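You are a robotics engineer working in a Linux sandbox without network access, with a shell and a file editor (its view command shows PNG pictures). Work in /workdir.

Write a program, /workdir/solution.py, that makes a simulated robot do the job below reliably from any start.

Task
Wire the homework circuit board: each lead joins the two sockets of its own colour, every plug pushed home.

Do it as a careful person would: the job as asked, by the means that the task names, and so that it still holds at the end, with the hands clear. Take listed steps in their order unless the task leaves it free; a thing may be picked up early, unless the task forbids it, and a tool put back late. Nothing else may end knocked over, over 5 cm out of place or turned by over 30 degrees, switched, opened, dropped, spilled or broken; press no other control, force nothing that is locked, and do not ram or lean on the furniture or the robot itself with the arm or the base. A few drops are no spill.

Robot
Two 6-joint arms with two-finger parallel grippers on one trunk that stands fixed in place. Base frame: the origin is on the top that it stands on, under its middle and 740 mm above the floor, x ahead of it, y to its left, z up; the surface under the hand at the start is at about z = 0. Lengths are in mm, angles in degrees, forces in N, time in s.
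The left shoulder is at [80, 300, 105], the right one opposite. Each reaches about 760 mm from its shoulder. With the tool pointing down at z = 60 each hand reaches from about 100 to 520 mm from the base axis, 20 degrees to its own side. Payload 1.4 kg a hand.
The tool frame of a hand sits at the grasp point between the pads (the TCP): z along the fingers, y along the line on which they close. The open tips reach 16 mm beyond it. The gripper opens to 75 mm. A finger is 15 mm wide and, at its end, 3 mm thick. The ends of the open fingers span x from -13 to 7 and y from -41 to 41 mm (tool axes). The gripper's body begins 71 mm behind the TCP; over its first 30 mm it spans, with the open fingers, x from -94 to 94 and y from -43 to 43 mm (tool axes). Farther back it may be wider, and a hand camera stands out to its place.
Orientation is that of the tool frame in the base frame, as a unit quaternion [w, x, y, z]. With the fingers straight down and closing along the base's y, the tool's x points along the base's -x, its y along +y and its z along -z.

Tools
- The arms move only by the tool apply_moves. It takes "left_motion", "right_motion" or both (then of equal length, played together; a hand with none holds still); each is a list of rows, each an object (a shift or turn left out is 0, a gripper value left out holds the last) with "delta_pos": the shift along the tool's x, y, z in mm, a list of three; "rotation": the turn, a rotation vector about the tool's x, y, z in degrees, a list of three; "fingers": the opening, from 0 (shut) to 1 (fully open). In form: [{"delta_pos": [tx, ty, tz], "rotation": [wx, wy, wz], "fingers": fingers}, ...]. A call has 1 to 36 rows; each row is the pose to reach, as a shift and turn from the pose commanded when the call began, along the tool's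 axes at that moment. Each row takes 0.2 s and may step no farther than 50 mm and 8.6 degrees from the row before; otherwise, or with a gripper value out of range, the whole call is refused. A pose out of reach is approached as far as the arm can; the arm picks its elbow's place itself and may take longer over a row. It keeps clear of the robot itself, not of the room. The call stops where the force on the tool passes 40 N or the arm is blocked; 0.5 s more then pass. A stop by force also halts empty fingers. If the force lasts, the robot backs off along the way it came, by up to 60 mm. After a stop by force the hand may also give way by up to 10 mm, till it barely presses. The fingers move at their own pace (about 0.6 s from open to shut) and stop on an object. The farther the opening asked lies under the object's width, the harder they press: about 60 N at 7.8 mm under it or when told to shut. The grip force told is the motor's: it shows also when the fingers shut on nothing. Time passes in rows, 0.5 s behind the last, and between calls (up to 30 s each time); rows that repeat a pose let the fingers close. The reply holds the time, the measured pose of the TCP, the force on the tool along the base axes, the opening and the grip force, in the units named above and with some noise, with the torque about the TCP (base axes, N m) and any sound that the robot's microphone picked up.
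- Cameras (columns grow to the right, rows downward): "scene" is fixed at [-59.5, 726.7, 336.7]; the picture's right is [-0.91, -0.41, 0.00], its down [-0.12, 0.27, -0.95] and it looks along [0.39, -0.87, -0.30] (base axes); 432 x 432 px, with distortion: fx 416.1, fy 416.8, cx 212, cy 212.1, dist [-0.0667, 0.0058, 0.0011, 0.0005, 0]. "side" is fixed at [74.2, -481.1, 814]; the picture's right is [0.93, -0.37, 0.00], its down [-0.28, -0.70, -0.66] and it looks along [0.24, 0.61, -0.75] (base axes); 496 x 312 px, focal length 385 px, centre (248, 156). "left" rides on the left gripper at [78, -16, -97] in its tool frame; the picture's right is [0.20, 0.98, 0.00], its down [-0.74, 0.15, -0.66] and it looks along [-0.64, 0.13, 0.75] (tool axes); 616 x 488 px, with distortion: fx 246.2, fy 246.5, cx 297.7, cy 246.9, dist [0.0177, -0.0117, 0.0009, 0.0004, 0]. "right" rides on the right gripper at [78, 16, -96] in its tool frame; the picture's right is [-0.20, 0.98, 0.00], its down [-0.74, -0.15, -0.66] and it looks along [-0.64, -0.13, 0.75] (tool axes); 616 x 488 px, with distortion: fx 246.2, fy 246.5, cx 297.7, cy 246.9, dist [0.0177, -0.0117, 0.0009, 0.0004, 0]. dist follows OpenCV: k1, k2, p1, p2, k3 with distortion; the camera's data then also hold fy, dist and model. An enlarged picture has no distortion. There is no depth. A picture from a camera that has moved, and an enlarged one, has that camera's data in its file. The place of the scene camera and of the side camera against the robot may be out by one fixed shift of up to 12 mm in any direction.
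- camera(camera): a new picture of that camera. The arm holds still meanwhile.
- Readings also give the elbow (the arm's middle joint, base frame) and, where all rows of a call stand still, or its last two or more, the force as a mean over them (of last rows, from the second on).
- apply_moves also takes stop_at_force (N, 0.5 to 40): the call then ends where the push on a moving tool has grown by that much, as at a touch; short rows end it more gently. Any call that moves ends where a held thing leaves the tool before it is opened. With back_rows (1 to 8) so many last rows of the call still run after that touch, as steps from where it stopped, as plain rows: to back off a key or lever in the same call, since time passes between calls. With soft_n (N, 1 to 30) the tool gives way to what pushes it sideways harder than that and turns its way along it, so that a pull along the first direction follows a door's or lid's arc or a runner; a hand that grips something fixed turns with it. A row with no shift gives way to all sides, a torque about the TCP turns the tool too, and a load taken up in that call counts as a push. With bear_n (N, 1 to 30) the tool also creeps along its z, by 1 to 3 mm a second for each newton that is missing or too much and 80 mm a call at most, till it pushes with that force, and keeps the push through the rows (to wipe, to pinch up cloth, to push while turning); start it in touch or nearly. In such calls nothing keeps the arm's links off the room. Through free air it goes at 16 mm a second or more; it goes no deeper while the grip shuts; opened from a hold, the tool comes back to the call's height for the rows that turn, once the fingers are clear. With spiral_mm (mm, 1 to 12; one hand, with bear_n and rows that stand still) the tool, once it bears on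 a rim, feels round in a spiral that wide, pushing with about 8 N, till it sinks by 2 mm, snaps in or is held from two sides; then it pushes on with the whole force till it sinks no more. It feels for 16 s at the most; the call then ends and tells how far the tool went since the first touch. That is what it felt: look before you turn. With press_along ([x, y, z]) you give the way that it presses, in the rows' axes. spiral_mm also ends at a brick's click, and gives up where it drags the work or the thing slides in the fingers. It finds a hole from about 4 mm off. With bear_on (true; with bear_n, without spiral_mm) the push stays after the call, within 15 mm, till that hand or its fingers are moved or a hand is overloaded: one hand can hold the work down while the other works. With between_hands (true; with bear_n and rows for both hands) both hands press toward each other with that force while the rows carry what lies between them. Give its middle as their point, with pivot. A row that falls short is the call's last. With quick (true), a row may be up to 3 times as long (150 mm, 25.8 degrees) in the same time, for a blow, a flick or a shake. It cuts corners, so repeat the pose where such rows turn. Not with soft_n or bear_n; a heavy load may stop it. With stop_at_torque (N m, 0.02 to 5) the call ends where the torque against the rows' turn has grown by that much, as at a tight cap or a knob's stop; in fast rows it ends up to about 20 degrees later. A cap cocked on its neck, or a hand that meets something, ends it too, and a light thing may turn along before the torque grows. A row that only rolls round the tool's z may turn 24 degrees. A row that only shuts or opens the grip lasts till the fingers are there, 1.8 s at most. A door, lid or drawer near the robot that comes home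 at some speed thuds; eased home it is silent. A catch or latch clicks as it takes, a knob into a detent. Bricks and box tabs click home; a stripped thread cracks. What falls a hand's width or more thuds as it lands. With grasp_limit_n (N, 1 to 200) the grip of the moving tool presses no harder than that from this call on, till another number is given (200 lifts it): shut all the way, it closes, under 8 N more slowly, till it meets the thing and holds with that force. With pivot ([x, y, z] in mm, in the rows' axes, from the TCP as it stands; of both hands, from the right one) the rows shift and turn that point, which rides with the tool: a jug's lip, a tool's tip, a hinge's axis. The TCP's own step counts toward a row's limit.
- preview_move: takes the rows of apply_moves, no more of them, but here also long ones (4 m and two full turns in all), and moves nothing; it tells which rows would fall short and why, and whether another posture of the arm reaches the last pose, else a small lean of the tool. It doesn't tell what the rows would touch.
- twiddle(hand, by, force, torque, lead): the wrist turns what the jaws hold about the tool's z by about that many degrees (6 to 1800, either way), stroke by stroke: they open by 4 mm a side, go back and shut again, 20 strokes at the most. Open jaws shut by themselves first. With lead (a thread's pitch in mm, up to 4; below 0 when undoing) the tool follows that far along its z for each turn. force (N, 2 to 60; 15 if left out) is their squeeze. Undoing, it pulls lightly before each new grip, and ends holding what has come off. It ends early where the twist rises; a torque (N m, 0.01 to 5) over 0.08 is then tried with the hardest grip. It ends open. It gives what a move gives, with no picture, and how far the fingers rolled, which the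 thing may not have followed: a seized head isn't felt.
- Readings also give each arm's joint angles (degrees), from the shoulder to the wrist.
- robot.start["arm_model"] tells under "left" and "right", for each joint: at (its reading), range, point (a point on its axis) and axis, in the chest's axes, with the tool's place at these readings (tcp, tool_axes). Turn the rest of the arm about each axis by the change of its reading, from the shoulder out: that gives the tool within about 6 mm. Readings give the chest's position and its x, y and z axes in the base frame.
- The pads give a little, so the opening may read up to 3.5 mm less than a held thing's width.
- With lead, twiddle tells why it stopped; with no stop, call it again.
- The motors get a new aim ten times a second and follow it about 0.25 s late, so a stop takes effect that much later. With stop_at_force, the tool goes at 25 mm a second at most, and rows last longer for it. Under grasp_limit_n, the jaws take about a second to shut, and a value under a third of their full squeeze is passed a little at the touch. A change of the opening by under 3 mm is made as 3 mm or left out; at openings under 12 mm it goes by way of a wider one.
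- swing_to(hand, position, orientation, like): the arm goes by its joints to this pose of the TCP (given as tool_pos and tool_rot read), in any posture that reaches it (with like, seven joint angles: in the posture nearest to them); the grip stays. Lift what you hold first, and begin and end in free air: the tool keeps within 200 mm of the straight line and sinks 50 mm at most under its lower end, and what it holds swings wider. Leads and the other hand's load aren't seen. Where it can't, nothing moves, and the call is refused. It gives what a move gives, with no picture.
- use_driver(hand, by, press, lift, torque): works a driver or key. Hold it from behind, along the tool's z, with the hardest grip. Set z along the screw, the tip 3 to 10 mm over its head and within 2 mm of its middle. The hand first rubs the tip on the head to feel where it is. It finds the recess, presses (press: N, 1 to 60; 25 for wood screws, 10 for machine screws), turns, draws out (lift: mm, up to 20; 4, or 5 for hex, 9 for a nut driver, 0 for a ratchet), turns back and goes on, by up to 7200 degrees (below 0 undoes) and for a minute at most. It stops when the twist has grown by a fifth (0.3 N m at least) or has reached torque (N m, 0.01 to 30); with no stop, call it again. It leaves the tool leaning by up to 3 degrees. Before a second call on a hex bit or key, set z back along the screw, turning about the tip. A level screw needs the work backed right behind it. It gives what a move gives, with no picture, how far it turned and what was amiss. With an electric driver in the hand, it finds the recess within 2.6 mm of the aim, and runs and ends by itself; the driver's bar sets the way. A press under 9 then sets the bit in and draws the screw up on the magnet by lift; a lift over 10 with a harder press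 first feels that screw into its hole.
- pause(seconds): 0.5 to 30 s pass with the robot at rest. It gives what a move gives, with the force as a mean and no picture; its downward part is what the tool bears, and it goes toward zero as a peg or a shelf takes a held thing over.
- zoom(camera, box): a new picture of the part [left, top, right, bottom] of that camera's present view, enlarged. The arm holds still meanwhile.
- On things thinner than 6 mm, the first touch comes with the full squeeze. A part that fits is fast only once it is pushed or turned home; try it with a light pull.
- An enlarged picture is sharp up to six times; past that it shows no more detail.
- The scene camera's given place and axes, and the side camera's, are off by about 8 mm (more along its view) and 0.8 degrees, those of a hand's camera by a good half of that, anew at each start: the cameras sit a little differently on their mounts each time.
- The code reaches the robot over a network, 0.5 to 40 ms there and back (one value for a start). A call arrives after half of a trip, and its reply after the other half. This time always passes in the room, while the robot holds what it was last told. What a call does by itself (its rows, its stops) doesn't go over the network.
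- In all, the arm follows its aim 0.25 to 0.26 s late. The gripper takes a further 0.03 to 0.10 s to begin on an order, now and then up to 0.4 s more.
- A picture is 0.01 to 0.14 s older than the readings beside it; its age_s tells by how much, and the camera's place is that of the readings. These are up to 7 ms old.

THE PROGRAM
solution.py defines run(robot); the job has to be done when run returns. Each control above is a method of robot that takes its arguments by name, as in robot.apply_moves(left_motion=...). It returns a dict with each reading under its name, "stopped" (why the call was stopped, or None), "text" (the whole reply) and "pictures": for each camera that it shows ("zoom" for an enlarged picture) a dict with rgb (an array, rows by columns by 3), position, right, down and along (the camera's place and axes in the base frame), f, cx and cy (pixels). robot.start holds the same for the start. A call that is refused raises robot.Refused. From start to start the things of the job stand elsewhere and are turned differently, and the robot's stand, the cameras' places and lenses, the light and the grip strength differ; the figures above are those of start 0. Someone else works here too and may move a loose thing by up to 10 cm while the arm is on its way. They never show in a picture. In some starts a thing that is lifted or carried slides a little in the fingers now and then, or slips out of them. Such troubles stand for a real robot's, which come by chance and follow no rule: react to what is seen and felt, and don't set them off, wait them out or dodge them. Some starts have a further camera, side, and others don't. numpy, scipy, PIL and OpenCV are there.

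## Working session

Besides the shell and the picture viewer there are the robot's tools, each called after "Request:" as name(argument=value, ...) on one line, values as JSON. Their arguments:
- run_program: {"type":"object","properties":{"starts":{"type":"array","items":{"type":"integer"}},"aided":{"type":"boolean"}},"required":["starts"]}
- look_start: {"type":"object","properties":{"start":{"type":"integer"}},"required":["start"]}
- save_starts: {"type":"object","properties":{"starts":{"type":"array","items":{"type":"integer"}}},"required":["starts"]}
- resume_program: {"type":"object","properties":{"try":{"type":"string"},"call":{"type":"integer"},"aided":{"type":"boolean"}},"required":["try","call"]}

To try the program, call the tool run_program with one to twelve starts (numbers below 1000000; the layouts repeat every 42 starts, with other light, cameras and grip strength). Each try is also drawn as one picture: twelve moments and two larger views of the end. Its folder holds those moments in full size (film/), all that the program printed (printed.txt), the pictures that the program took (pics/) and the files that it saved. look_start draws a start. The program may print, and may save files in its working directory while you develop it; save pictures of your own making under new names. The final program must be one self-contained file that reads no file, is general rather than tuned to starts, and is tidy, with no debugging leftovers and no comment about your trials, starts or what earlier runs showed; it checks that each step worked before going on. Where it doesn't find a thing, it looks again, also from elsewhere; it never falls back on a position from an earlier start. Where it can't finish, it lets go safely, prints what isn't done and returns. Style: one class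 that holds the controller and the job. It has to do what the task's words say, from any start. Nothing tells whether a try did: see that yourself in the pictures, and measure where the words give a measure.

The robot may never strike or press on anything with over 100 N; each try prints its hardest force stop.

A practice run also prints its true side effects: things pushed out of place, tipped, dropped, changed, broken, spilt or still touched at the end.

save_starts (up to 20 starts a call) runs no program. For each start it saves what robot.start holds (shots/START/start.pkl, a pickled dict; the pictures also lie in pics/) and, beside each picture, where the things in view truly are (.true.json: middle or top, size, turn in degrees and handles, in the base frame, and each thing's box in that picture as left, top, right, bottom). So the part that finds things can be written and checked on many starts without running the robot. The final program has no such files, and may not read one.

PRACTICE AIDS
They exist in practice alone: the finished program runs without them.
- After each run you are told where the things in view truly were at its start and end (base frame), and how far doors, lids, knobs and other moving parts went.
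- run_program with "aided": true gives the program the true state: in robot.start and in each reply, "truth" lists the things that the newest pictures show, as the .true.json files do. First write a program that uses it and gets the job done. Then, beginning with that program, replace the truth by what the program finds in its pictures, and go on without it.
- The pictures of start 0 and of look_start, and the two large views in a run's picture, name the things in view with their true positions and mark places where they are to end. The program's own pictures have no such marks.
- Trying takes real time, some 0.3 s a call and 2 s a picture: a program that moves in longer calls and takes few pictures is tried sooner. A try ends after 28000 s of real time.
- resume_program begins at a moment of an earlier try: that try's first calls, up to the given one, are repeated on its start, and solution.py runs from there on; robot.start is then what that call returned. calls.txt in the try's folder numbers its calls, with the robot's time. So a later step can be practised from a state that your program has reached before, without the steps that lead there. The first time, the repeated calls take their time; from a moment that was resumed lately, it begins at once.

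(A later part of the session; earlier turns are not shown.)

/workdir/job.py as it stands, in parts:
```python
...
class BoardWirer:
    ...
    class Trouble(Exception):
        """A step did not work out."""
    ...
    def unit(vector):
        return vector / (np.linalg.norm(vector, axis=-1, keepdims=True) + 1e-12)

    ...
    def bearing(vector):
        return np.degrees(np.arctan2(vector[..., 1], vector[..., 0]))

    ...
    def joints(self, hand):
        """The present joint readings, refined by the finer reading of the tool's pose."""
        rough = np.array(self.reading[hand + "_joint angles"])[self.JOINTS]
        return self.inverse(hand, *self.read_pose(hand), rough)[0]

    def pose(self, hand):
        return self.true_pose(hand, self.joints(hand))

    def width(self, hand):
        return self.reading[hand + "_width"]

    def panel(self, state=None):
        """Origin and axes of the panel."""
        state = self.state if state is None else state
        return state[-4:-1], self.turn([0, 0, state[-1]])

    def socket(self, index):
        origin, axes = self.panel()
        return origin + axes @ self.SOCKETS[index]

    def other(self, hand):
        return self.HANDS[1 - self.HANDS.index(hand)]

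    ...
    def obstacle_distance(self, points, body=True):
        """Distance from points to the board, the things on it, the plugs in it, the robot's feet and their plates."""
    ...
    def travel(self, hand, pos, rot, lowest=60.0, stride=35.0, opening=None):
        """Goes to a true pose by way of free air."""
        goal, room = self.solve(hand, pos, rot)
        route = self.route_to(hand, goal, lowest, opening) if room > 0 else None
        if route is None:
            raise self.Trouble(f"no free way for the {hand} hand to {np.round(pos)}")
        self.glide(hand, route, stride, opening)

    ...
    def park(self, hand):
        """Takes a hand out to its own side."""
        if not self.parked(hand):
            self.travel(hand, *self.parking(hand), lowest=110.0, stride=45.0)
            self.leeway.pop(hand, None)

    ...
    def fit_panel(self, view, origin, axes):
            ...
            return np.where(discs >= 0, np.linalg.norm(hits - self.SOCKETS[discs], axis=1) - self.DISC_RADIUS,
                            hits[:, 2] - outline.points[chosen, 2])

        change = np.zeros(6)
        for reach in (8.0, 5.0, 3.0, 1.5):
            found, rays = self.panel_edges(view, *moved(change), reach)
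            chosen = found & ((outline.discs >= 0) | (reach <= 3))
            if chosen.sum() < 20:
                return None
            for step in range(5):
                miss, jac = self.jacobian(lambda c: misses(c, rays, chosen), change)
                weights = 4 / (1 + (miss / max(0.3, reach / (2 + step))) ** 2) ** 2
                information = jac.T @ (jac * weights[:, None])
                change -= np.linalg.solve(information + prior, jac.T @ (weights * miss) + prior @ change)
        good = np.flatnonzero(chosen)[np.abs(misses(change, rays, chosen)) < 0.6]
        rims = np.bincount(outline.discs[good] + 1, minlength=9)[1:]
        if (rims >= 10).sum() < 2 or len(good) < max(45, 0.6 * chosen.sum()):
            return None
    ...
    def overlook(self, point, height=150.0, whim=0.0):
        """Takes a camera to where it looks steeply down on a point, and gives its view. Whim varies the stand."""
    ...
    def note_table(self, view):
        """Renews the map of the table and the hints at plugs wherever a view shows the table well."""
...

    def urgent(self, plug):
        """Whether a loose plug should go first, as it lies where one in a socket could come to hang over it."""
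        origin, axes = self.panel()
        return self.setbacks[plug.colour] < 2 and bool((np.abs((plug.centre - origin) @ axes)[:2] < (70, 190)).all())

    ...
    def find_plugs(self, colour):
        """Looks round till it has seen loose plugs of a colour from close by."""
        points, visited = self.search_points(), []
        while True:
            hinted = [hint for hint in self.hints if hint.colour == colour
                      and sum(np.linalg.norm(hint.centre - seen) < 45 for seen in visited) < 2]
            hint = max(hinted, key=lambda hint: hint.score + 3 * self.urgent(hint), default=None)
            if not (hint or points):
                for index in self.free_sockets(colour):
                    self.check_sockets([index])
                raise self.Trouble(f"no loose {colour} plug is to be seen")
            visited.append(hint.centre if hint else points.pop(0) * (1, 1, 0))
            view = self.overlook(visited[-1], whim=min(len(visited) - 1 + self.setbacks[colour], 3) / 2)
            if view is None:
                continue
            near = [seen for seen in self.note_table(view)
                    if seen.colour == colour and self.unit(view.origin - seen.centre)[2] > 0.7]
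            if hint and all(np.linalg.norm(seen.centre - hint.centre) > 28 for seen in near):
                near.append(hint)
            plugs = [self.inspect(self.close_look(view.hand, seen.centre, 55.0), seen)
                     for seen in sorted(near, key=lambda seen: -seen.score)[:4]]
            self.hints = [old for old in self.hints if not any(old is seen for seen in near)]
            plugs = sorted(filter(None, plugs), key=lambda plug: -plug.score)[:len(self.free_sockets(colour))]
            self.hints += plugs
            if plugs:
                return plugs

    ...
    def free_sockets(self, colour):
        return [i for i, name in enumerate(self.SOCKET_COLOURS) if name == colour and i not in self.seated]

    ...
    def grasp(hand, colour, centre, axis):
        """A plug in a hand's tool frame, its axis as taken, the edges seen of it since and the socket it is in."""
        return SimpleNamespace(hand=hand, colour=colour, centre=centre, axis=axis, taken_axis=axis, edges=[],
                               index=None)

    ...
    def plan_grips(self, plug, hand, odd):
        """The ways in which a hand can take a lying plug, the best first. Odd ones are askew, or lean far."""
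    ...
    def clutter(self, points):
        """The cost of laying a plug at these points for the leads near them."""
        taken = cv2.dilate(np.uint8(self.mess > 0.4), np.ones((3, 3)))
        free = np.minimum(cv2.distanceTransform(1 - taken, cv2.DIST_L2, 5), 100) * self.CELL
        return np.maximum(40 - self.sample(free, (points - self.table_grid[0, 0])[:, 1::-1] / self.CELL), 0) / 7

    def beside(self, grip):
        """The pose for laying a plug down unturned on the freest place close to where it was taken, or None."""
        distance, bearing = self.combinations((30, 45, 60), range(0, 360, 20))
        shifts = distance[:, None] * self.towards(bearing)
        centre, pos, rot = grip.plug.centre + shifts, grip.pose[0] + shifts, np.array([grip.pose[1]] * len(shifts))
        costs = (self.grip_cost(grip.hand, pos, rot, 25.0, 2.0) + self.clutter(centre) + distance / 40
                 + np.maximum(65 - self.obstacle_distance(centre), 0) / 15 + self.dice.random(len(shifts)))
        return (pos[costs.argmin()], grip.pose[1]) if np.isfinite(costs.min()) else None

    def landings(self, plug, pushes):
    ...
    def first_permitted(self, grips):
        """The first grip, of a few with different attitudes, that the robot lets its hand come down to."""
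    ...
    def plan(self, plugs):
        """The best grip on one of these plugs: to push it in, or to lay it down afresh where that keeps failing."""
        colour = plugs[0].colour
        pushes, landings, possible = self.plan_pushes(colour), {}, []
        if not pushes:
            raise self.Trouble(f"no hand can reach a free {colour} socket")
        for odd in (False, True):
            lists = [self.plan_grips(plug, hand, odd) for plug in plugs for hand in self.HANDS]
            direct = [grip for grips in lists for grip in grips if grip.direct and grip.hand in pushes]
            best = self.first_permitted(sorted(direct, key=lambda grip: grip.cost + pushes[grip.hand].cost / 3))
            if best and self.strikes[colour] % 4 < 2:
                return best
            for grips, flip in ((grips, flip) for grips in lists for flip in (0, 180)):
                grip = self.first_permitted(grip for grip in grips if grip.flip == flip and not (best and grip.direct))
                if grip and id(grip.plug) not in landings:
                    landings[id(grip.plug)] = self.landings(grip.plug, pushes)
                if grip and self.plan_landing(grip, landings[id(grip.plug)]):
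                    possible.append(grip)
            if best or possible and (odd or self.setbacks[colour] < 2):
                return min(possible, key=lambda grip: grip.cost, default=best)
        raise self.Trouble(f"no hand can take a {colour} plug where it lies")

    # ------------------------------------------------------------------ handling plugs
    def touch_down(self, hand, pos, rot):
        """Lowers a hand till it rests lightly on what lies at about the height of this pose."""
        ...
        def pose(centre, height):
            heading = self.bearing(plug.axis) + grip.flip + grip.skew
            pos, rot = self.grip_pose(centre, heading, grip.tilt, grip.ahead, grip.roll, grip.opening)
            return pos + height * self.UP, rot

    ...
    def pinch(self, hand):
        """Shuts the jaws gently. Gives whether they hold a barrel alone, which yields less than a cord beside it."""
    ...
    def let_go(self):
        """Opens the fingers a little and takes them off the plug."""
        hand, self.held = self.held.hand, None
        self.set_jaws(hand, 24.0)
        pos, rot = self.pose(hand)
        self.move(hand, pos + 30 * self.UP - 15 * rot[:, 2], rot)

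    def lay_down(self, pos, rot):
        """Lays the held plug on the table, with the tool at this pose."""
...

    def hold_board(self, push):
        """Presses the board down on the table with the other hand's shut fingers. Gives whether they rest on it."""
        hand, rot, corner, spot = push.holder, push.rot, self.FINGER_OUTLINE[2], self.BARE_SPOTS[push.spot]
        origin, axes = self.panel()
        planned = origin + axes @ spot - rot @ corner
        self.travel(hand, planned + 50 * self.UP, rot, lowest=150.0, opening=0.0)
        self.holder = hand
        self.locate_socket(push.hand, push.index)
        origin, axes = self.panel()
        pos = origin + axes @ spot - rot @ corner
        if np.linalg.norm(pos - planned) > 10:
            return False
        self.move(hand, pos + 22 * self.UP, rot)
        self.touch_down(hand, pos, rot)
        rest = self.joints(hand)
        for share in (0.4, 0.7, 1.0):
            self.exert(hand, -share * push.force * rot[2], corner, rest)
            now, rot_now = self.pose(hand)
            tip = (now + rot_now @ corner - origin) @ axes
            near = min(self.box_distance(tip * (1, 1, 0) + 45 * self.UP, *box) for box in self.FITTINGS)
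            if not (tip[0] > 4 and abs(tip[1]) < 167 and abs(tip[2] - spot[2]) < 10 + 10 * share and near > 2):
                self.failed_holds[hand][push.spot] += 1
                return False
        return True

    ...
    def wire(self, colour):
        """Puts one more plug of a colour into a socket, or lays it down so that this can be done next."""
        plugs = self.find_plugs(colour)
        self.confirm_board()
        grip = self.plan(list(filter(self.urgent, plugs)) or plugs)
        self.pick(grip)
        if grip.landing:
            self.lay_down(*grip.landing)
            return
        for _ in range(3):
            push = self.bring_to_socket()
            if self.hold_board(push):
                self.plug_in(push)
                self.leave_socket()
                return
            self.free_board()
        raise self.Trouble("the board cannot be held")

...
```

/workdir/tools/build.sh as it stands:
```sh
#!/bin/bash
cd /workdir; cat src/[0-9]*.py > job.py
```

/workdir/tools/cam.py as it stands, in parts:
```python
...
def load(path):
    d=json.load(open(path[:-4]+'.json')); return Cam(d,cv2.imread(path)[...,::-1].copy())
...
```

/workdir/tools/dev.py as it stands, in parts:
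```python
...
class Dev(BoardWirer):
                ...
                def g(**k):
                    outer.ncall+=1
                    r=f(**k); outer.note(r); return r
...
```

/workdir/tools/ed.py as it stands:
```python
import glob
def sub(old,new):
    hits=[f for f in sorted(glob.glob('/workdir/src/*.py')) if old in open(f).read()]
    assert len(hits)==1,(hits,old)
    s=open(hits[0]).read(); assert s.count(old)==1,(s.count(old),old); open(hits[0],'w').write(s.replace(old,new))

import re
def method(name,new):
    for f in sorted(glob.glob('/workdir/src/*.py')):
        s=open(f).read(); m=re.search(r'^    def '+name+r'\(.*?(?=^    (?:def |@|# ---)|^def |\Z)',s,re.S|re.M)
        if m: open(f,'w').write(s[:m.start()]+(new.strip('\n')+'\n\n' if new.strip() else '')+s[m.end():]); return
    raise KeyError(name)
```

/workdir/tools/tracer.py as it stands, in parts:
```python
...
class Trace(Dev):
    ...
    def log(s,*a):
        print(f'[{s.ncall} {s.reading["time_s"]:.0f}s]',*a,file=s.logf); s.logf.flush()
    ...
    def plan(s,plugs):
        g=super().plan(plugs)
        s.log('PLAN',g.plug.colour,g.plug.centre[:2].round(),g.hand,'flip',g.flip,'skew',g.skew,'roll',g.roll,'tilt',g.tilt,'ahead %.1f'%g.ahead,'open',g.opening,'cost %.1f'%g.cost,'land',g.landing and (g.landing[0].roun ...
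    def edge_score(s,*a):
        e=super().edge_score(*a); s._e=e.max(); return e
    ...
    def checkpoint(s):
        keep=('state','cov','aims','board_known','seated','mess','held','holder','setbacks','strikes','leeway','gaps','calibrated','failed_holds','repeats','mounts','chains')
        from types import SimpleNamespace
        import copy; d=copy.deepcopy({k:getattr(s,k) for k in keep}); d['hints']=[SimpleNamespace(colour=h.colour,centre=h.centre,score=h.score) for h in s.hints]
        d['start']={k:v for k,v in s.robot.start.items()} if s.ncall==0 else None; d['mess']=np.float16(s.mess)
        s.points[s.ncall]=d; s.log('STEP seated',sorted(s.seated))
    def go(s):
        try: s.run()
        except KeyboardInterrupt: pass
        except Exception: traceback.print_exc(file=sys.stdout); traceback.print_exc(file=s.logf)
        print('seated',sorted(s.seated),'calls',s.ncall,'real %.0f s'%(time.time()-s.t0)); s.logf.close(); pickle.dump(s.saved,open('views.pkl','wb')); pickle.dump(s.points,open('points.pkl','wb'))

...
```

View /workdir/viz/a.png

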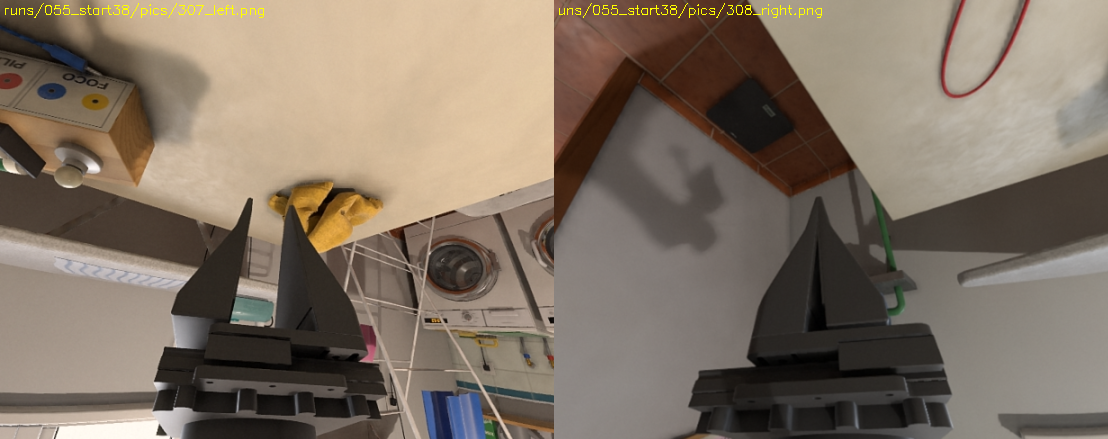

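```bash
cd /workdir && python3 - <<'E'
import sys; sys.path.insert(0,'tools')
from ed import *
sub('''        """Looks round till it has seen loose plugs of a colour from close by."""''','''        """Looks round till it has seen loose plugs of a colour from close by, or the whole table and the sockets."""''')
sub('''                raise self.Trouble(f"no loose {colour} plug is to be seen")
''','''                return []
''')
sub('''    def urgent(self, plug):''','''    def cord_pieces(self, view, colour):
        """The straight pieces of a cord that a view shows, put on the table and described like plugs."""
        self.note_table(view)
        level, shown = self.level(view, colour, self.table_grid + 2 * self.UP)
        cells, pieces = self.table_grid[shown & (level > 0.6)], []
        for cell in cells[::max(len(cells) // 400, 4)]:
            near = cells[np.linalg.norm(cells - cell, axis=1) < 14]
            spread, ways = np.linalg.eigh(np.cov(near.T, bias=True))
            if spread[1] < 5 and spread[2] > 45:
                pieces.append(SimpleNamespace(colour=colour, centre=near.mean(0), axis=ways[:, 2], view=view))
        return pieces

    def find_cord(self, colour, point):
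        """Pieces of a cord that lie on the table, as two views agree on their places; the nearest to a point first."""
        views = [self.overlook(point + self.panel()[1] @ (-60, aside, 0), whim=1.0) for aside in (-40, 40)]
        first, second = (self.cord_pieces(view, colour) if view else [] for view in views)
        pieces = [piece for piece in second if any(np.linalg.norm(piece.centre - seen.centre) < 6 for seen in first)]
        return sorted(pieces, key=lambda piece: np.linalg.norm(piece.centre - point))

    def urgent(self, plug):''')
sub('''    def beside(self, grip):
        """The pose for laying a plug down unturned on the freest place close to where it was taken, or None."""''',
'''    def beside(self, grip, way=(0.0, 0.0, 0.0)):
        """The pose for laying a thing unturned on a free place near where it was taken, best along a way, or None."""''')
sub('''self.clutter(centre) + distance / 40
''','''self.clutter(centre) + distance / 40
                 - shifts @ way / 12
''')
sub('''                 - shifts @ way / 12
                 + np.maximum(65 - self.obstacle_distance(centre), 0) / 15 + self.dice.random(len(shifts)))
''','''                 + np.maximum(65 - self.obstacle_distance(centre), 0) / 15 + self.dice.random(len(shifts))
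                 - shifts @ way / 12)
''')
sub('''        raise self.Trouble(f"no hand can take a {colour} plug where it lies")
''','''        return None
''')
sub('''    def hold_board(self, push):''','''    def tug(self, colour, point):
        """Draws a lead away from a point by its cord, so that its plug comes to lie in the open."""
        grips = [grip for piece in self.find_cord(colour, point)[:48:4] for hand in self.HANDS
                 for grip in self.plan_grips(piece, hand, False) if grip.tilt < 25]
        grips.sort(key=lambda grip: grip.cost + np.linalg.norm(grip.plug.centre - point) / 25)
        grip = self.first_permitted(grips)
        landing = grip and self.beside(grip, self.unit((grip.plug.centre - point) * (1, 1, 0)))
        if not landing:
            raise self.Trouble(f"no hand can take the {colour} cord")
        hand, (pos, rot) = grip.hand, grip.pose
        self.park(self.other(hand))
        self.travel(hand, pos + 30 * self.UP, rot, lowest=90.0, opening=grip.opening)
        self.touch_down(hand, pos, rot)
        self.held = self.grasp(hand, colour, (grip.plug.centre - pos) @ rot, grip.plug.axis @ rot)
        self.held.source = grip
        self.pinch(hand)
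        if abs(self.width(hand) - self.CORD_WIDTH) > 1.2:
            self.let_go()
            raise self.Trouble(f"the fingers did not close on the {colour} cord")
        self.lay_down(*landing)

    def hold_board(self, push):''')
sub('''        grip = self.plan(list(filter(self.urgent, plugs)) or plugs)
''','''        grip = plugs and self.plan(list(filter(self.urgent, plugs)) or plugs)
        if not grip:
            # A plug that is nowhere on the table may lie on the board.
            places = [plug.centre for plug in plugs] + [self.socket(index) for index in self.free_sockets(colour)]
            if places and self.strikes[colour]:
                self.tug(colour, places[0])
            raise self.Trouble(f"no {colour} plug lay where a hand could take it")
''')
p='tools/tracer.py'; s=open(p).read()
s=s.replace("""        g=super().plan(plugs)
""","""        g=super().plan(plugs)
        if not g: return g
""")
s=s.replace("""    def edge_score(s,*a):""","""    def find_cord(s,colour,point):
        f=super().find_cord(colour,point); s.log('CORD',colour,point.round(),len(f),' '.join(f'({p.centre[0]:.0f},{p.centre[1]:.0f},{s.bearing(p.axis):.0f})' for p in f[:48:4])); return f
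    def beside(s,g,*a):
        l=super().beside(g,*a); s.log('  beside',g.hand,g.pose[0].round(),'tilt',g.tilt,'cost %.1f'%g.cost,'->',l and l[0].round()); return l
    def edge_score(s,*a):""")
s+='''
def fresh(robot,start,seated):
    """a new Trace in the middle of an untraced run: it calibrates anew"""
    st=pickle.load(open(f'/workdir/shots/{start}/start.pkl','rb'))
    class R:
        start=st; Refused=robot.Refused
        def __getattr__(w,name): return getattr(robot,name)
    s=Trace(R()); s.checkpoint(); s.reading=robot.start; s.aims={h:s.joints(h) for h in s.HANDS}; s.seated=set(seated)
    return s
'''
open(p,'w').write(s)
E
bash tools/build.sh; awk 'length>120' job.py; cat > solution.py <<'E'
import sys; sys.path.insert(0,'/workdir/tools')
from tracer import *
def run(robot):
    w=fresh(robot,38,[3,6,7]); w.limit=4; w.patience=7
    plan=w.plan; w.plan=lambda plugs: plan(plugs) if w.strikes['blue']>1 else None
    w.go()
E
```

```text
(no output)
```

Request:
save_starts(starts=[31,38])

```text
shots/31: start.pkl, pics/000_scene.true.json, pics/000_right.true.json, pics/000_left.true.json, pics/000_side.true.json
shots/38: start.pkl, pics/000_scene.true.json, pics/000_right.true.json, pics/000_left.true.json, pics/000_side.true.json
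```

Request:
resume_program(try="044_start38", call=266, aided=true)

```text
start 38: the program ran to its end; ended at 549 s after 99 calls; force stops 0; side effects: none; picture: runs/057_start38/film.png
truly, at the start (base frame, mm): yellow test lead middle [164.0, 59.0, 6.0]; yellow banana plug middle [149.0, 186.0, 6.0], turned 0.0 degrees; yellow banana plug middle [189.0, 186.0, 6.0], turned 0.0 degrees; blue test lead middle [280.0, 116.0, 4.0]; blue banana plug middle [250.0, 241.0, 6.0], turned 3.0 degrees; blue banana plug middle [291.0, 243.0, 6.0], turned 4.0 degrees; red test lead middle [328.0, -242.0, 5.0]; red banana plug middle [211.0, -234.0, 6.0], turned 77.0 degrees; red banana plug middle [221.0, -195.0, 6.0], turned 77.0 degrees; black test lead middle [300.0, 7.0, 4.0]; black banana plug middle [278.0, 124.0, 6.0], turned 4.0 degrees; black banana plug middle [320.0, 127.0, 6.0], turned 5.0 degrees; homework circuit board middle [455.0, 82.0, 62.0], turned -72.0 degrees; yellow fish t-shirt middle [426.0, 578.0, 32.0], its own corners (two of the hem, then the upper outer ends) [[408.0, 569.0, 21.0], [429.0, 563.0, 1.0], [445.0, 638.0, 1.0], [450.0, 473.0, 8.0]], the middle of its top edge [488.0, 574.0, 1.0], 19% lying open
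truly, at the end (base frame, mm): yellow test lead middle [164.0, 59.0, 6.0]; yellow banana plug middle [149.0, 186.0, 6.0], turned 0.0 degrees; yellow banana plug middle [189.0, 186.0, 6.0], turned 0.0 degrees; blue test lead middle [318.0, 6.0, 18.0]; blue banana plug middle [363.0, 168.0, 6.0], turned -2.0 degrees; blue banana plug middle [431.0, -35.0, 45.0], turned -71.0 degrees; red test lead middle [328.0, -242.0, 5.0]; red banana plug middle [211.0, -234.0, 6.0], turned 77.0 degrees; red banana plug middle [221.0, -195.0, 6.0], turned 77.0 degrees; black test lead middle [311.0, -29.0, 26.0]; black banana plug middle [392.0, 82.0, 45.0], turned -71.0 degrees; black banana plug middle [444.0, -73.0, 45.0], turned -71.0 degrees; homework circuit board middle [456.0, 82.0, 62.0], turned -72.0 degrees; yellow fish t-shirt middle [426.0, 578.0, 32.0], its own corners (two of the hem, then the upper outer ends) [[408.0, 569.0, 21.0], [429.0, 563.0, 1.0], [445.0, 638.0, 1.0], [450.0, 473.0, 8.0]], the middle of its top edge [488.0, 574.0, 1.0], 19% lying open
the right camera does not show its fingers
the right camera does not show its fingers
the right camera does not show its fingers
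the right camera does not show its fingers
the right camera does not show its fingers
the right camera does not show its fingers
the right camera does not show its fingers
seated [3, 6, 7] calls 99 real 171 s
```

```bash
cd /workdir && cp runs/job_044.py solution.py; d=$(ls -d runs/0*_start38 | tail -1); grep -E "inspect|CORD|beside|shut|TROUBLE|PLAN|pushed|Error|File" $d/trace.txt | cut -c1-210
```

```text
[15 434s] TROUBLE the right camera does not show its fingers
[29 453s] TROUBLE the right camera does not show its fingers
[43 472s] TROUBLE the right camera does not show its fingers
[57 491s] TROUBLE the right camera does not show its fingers
[71 510s] TROUBLE the right camera does not show its fingers
[85 530s] TROUBLE the right camera does not show its fingers
[99 549s] TROUBLE the right camera does not show its fingers
```

```bash
cd /workdir; ls; ls src tools; wc -l job.py solution.py; cmp solution.py runs/job_044.py; cat tools/tracer.py; cat tools/stub.py
```

```text
__pycache__
job.py
pics
runs
shots
solution.py
src
start0
tools
viz
src:
00_head.py
10_geom.py
20_motion.py
30_camera.py
40_panel.py
50_plugs.py
55_close.py
60_find.py
70_plan.py
80_handle.py
90_job.py

tools:
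__pycache__
blackstat.py
board.py
build.sh
cam.py
dev.py
ed.py
exp010.py
fingerfit.py
fitdata.py
kin.py
mont.py
offline.py
probe.py
slides.py
stub.py
summ.py
testplugs.py
tracer.py
  1931 job.py
  1868 solution.py
  3799 total
"""verbose subclass for practice runs (not part of the final program)"""
import sys,time,traceback,pickle; sys.path.insert(0,'/workdir/tools')
from dev import *
class Trace(Dev):
    limit=None; troubles=0; patience=99
    def __init__(s,robot):
        s.logf=open('trace.txt','w'); s.t0=time.time(); s.saved=[]; s.points={}; super().__init__(robot)
    def log(s,*a):
        print(f'[{s.ncall} {s.reading["time_s"]:.0f}s]',*a,file=s.logf); s.logf.flush()
    def st(s,h):
        r=s.reading; p,R=s.pose(h); return f'pos {p} w {r[h+"_width"]} F {r[h+"_ft_force"]} T {r[h+"_ft_torque"]}'
    def tp(s,colour,near):
        c=[(np.linalg.norm(b-near),b,s.bearing(d),t) for a,b,d,t in s.true_plugs() if a==colour]
        if not c: return ''
        c=min(c,key=lambda x:x[0]); return f'true {c[1]} {c[2]:.0f} tilt {c[3]}'
    def command(s,name,**k):
        r=super().command(name,**k)
        if name!='apply_moves': return r
        extra={a:b for a,b in r.items() if not a.startswith(('left_','right_','chest','text','pictures','truth','time','stopped','left joints','right joints','stops so'))}
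        if r['stopped'] or extra: s.log('    reply',r['stopped'],extra)
        return r
    def snap(s,hand,box=None):
        v=super().snap(hand,box); v.n=s.ncall
        s.saved.append(dict(n=s.ncall,hand=hand,joints=v.joints,opening=v.opening,state=s.state.copy(),seated=set(s.seated),other=s.joints(s.other(hand)),
                            held=s.held and (s.held.colour,s.held.centre.copy(),s.held.axis.copy()),truth=s.true_plugs(),board=s.true_panel()))
        return v
    def note_table(s,view):
        f=super().note_table(view); s.log('survey',view.hand,view.tool[0].round(),' '.join(f'{p.colour}({p.centre[0]:.0f},{p.centre[1]:.0f},{s.bearing(p.axis):.0f}|{p.score:.2f})' for p in f)); return f
    def inspect(s,view,hint):
        p=super().inspect(view,hint)
        s.log('  inspect',hint.colour,hint.centre[:2].round(),'->',p and f'{p.centre} {s.bearing(p.axis):.0f} score {p.score:.2f} sup {p.support:.2f}',s.tp(hint.colour,hint.centre)); return p
    def plan(s,plugs):
        g=super().plan(plugs)
        if not g: return g
        s.log('PLAN',g.plug.colour,g.plug.centre[:2].round(),g.hand,'flip',g.flip,'skew',g.skew,'roll',g.roll,'tilt',g.tilt,'ahead %.1f'%g.ahead,'open',g.opening,'cost %.1f'%g.cost,'land',g.landing and (g.landing[0].round(),round(s.bearing(g.landing[1][:,1])-90+g.flip))); return g
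    def find_cord(s,colour,point):
        f=super().find_cord(colour,point); s.log('CORD',colour,point.round(),len(f),' '.join(f'({p.centre[0]:.0f},{p.centre[1]:.0f},{s.bearing(p.axis):.0f})' for p in f[:48:4])); return f
    def beside(s,g,*a):
        l=super().beside(g,*a); s.log('  beside',g.hand,g.pose[0].round(),'tilt',g.tilt,'cost %.1f'%g.cost,'->',l and l[0].round()); return l
    def edge_score(s,*a):
        e=super().edge_score(*a); s._e=e.max(); return e
    def retrace(s,view,plug,reach):
        f=super().retrace(view,plug,reach)
        s.log('  low look' if reach<10 else '  HOVER retrace',f.centre,'%.0f'%s.bearing(f.axis),'edge %.2f'%s._e)
        return f
    def touch_down(s,hand,pos,rot):
        super().touch_down(hand,pos,rot); s.log('  touch',hand,'off',s.pose(hand)[0]-pos,'F',s.reading[hand+'_ft_force'])
    def pick(s,g):
        super().pick(g); s.log('  picked w',s.width(g.hand),s.reading[g.hand+'_finger_force'],'held',s.held.centre)
    def pinch(s,hand):
        s._j=[]; ok=super().pinch(hand); s.log('  shut',*s._j,ok); return ok
    def set_jaws(s,hand,opening,limit=200.0):
        w=super().set_jaws(hand,opening,limit)
        if limit<100: s._j.append(f"{w}/{s.reading[hand+'_finger_force']:.0f}")
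        return w
    def lag(s,hand):
        l=super().lag(hand)
        if sys._getframe(1).f_code.co_name=='glide': s._lags.append(np.linalg.norm(l))
        return l
    def glide(s,hand,*a):
        s._lags=[]
        try: super().glide(hand,*a)
        finally:
            if len(s._lags)>1 or max(s._lags,default=0)>9: s.log('  glide',hand,'lags',np.round(s._lags),'to',s.pose(hand)[0].round())
    def permitted(s,hand,pos,rot):
        n=s.ncall; ok=super().permitted(hand,pos,rot)
        if s.ncall>n: s.log('  preview',hand,pos.round(),'%.0f'%s.foot_gap(pos,rot),ok)
        return ok
    def see_held(s,g):
        c,a=g.centre.copy(),g.axis.copy(); f=super().see_held(g); up=np.cross([0,1,0],a)*-1
        s.log('  held change along %.1f up %.1f side %.1f pitch %.1f tip %.1f looks %d'%((g.centre-c)@a,(g.centre-c)@up,g.centre[1]-c[1],np.degrees(g.axis@up),f,len(g.edges))); s.saved[-1]['fit']=(g.centre.copy(),g.axis.copy()); return f
    def bring_to_socket(s):
        p=super().bring_to_socket(); s.log('  push',p.index,'roll',p.roll,'holder',s.BARE_SPOTS[p.spot],'hd %.0f'%(s.bearing(p.rot[:,1])-90),'tilt %.0f'%np.degrees(np.arccos(-p.rot[2,2])),'force %.0f'%p.force,'cost %.1f'%p.cost); return p
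    def hold_board(s,p):
        ok=super().hold_board(p); o,A=s.panel(); P,R=s.pose(p.holder)
        s.log('  holding',(P+R@s.FINGER_OUTLINE[2]-o)@A,'F',s.reading[p.holder+'_ft_force'],'turn',s.turn_vector(R@p.rot.T),'' if ok else 'FAILED HOLD'); return ok
    def locate_socket(s,hand,index):
        before=s.socket(index); k=super().locate_socket(hand,index); s.log('  socket moved',k[0]-before,'vs filtered',k[0]-s.socket(index),'lean',np.degrees(k[1]@s.panel()[1])[1:]); return k
    def offset(s,grip,socket):
        o=super().offset(grip,socket)
        if getattr(s,'_n',0)!=s.ncall:
            s._n=s.ncall; P,R=s.pose(grip.hand); A=s.panel()[1]; F=np.array(s.reading[grip.hand+'_ft_force'])@A
            s.log('    tip',sys._getframe(1).f_code.co_name[:5],o,'axis',np.degrees((R@grip.axis)@A)[1:],'F',F.round(),'lag %.0f'%np.linalg.norm(s.lag(grip.hand)))
        return o
    def pin_aims(s,push,places,force,*a):
        s.force=force; return super().pin_aims(push,places,force,*a)
    def push_home(s,push,hole):
        ok=super().push_home(push,hole); s.offset(s.held,hole); s.log('   pushed',ok,'snap',s.clicked,'at %.0f N'%s.force,'grip',s.reading[push.hand+'_finger_force']); return ok
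    def standoff(s,view,fit,index):
        g=super().standoff(view,fit,index); tp=s.true_panel(); t=''
        if tp is not None:
            A=s.turn([0,0,tp[1]]); so=tp[0]+A@s.SOCKETS[index]
            c=[(b+4*d-so)@A for a,b,d,_ in s.true_plugs() if a==s.SOCKET_COLOURS[index]]
            if c: t=f'true gap {-min(c,key=np.linalg.norm)[0]-10:.1f} board {tp[0][:2]} {tp[1]}'
        s.log('CHECK',index,'gap',g if g is None else round(g,1),'fit',fit and fit.support,'rim',fit and fit.rims[index],t); return g
    def step(s):
        if s.limit is not None and len(s.seated)>=s.limit or s.troubles>=s.patience: raise KeyboardInterrupt
        s.checkpoint()
        try: return super().step()
        except s.Trouble as t: s.log('TROUBLE',t); s.troubles+=1; raise
    def checkpoint(s):
        keep=('state','cov','aims','board_known','seated','mess','held','holder','setbacks','strikes','leeway','gaps','calibrated','failed_holds','repeats','mounts','chains')
        from types import SimpleNamespace
        import copy; d=copy.deepcopy({k:getattr(s,k) for k in keep}); d['hints']=[SimpleNamespace(colour=h.colour,centre=h.centre,score=h.score) for h in s.hints]
        d['start']={k:v for k,v in s.robot.start.items()} if s.ncall==0 else None; d['mess']=np.float16(s.mess)
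        s.points[s.ncall]=d; s.log('STEP seated',sorted(s.seated))
    def go(s):
        try: s.run()
        except KeyboardInterrupt: pass
        except Exception: traceback.print_exc(file=sys.stdout); traceback.print_exc(file=s.logf)
        print('seated',sorted(s.seated),'calls',s.ncall,'real %.0f s'%(time.time()-s.t0)); s.logf.close(); pickle.dump(s.saved,open('views.pkl','wb')); pickle.dump(s.points,open('points.pkl','wb'))

def resumed(robot,run,n,cls=None):
    """a Trace at the state that a traced run had at its STEP after call n"""
    pts=pickle.load(open(f'/workdir/runs/{run}/points.pkl','rb'))
    class R:
        start=pts[0]['start']; Refused=robot.Refused
        def __getattr__(w,name): return getattr(robot,name)
    s=(cls or Trace)(R()); s.reading=robot.start; s.points[0]=pts[0]
    s.__dict__.update({k:v for k,v in pts[n].items() if k!='start'}); s.mess=np.float32(s.mess); s.ncall=n
    return s

def fresh(robot,start,seated):
    """a new Trace in the middle of an untraced run: it calibrates anew"""
    st=pickle.load(open(f'/workdir/shots/{start}/start.pkl','rb'))
    class R:
        start=st; Refused=robot.Refused
        def __getattr__(w,name): return getattr(robot,name)
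    s=Trace(R()); s.checkpoint(); s.reading=robot.start; s.aims={h:s.joints(h) for h in s.HANDS}; s.seated=set(seated)
    return s
import sys; sys.path.insert(0,'/workdir/tools')
from tracer import *
def run(robot):
    w=Trace(robot); w.patience=12; w.go()
```

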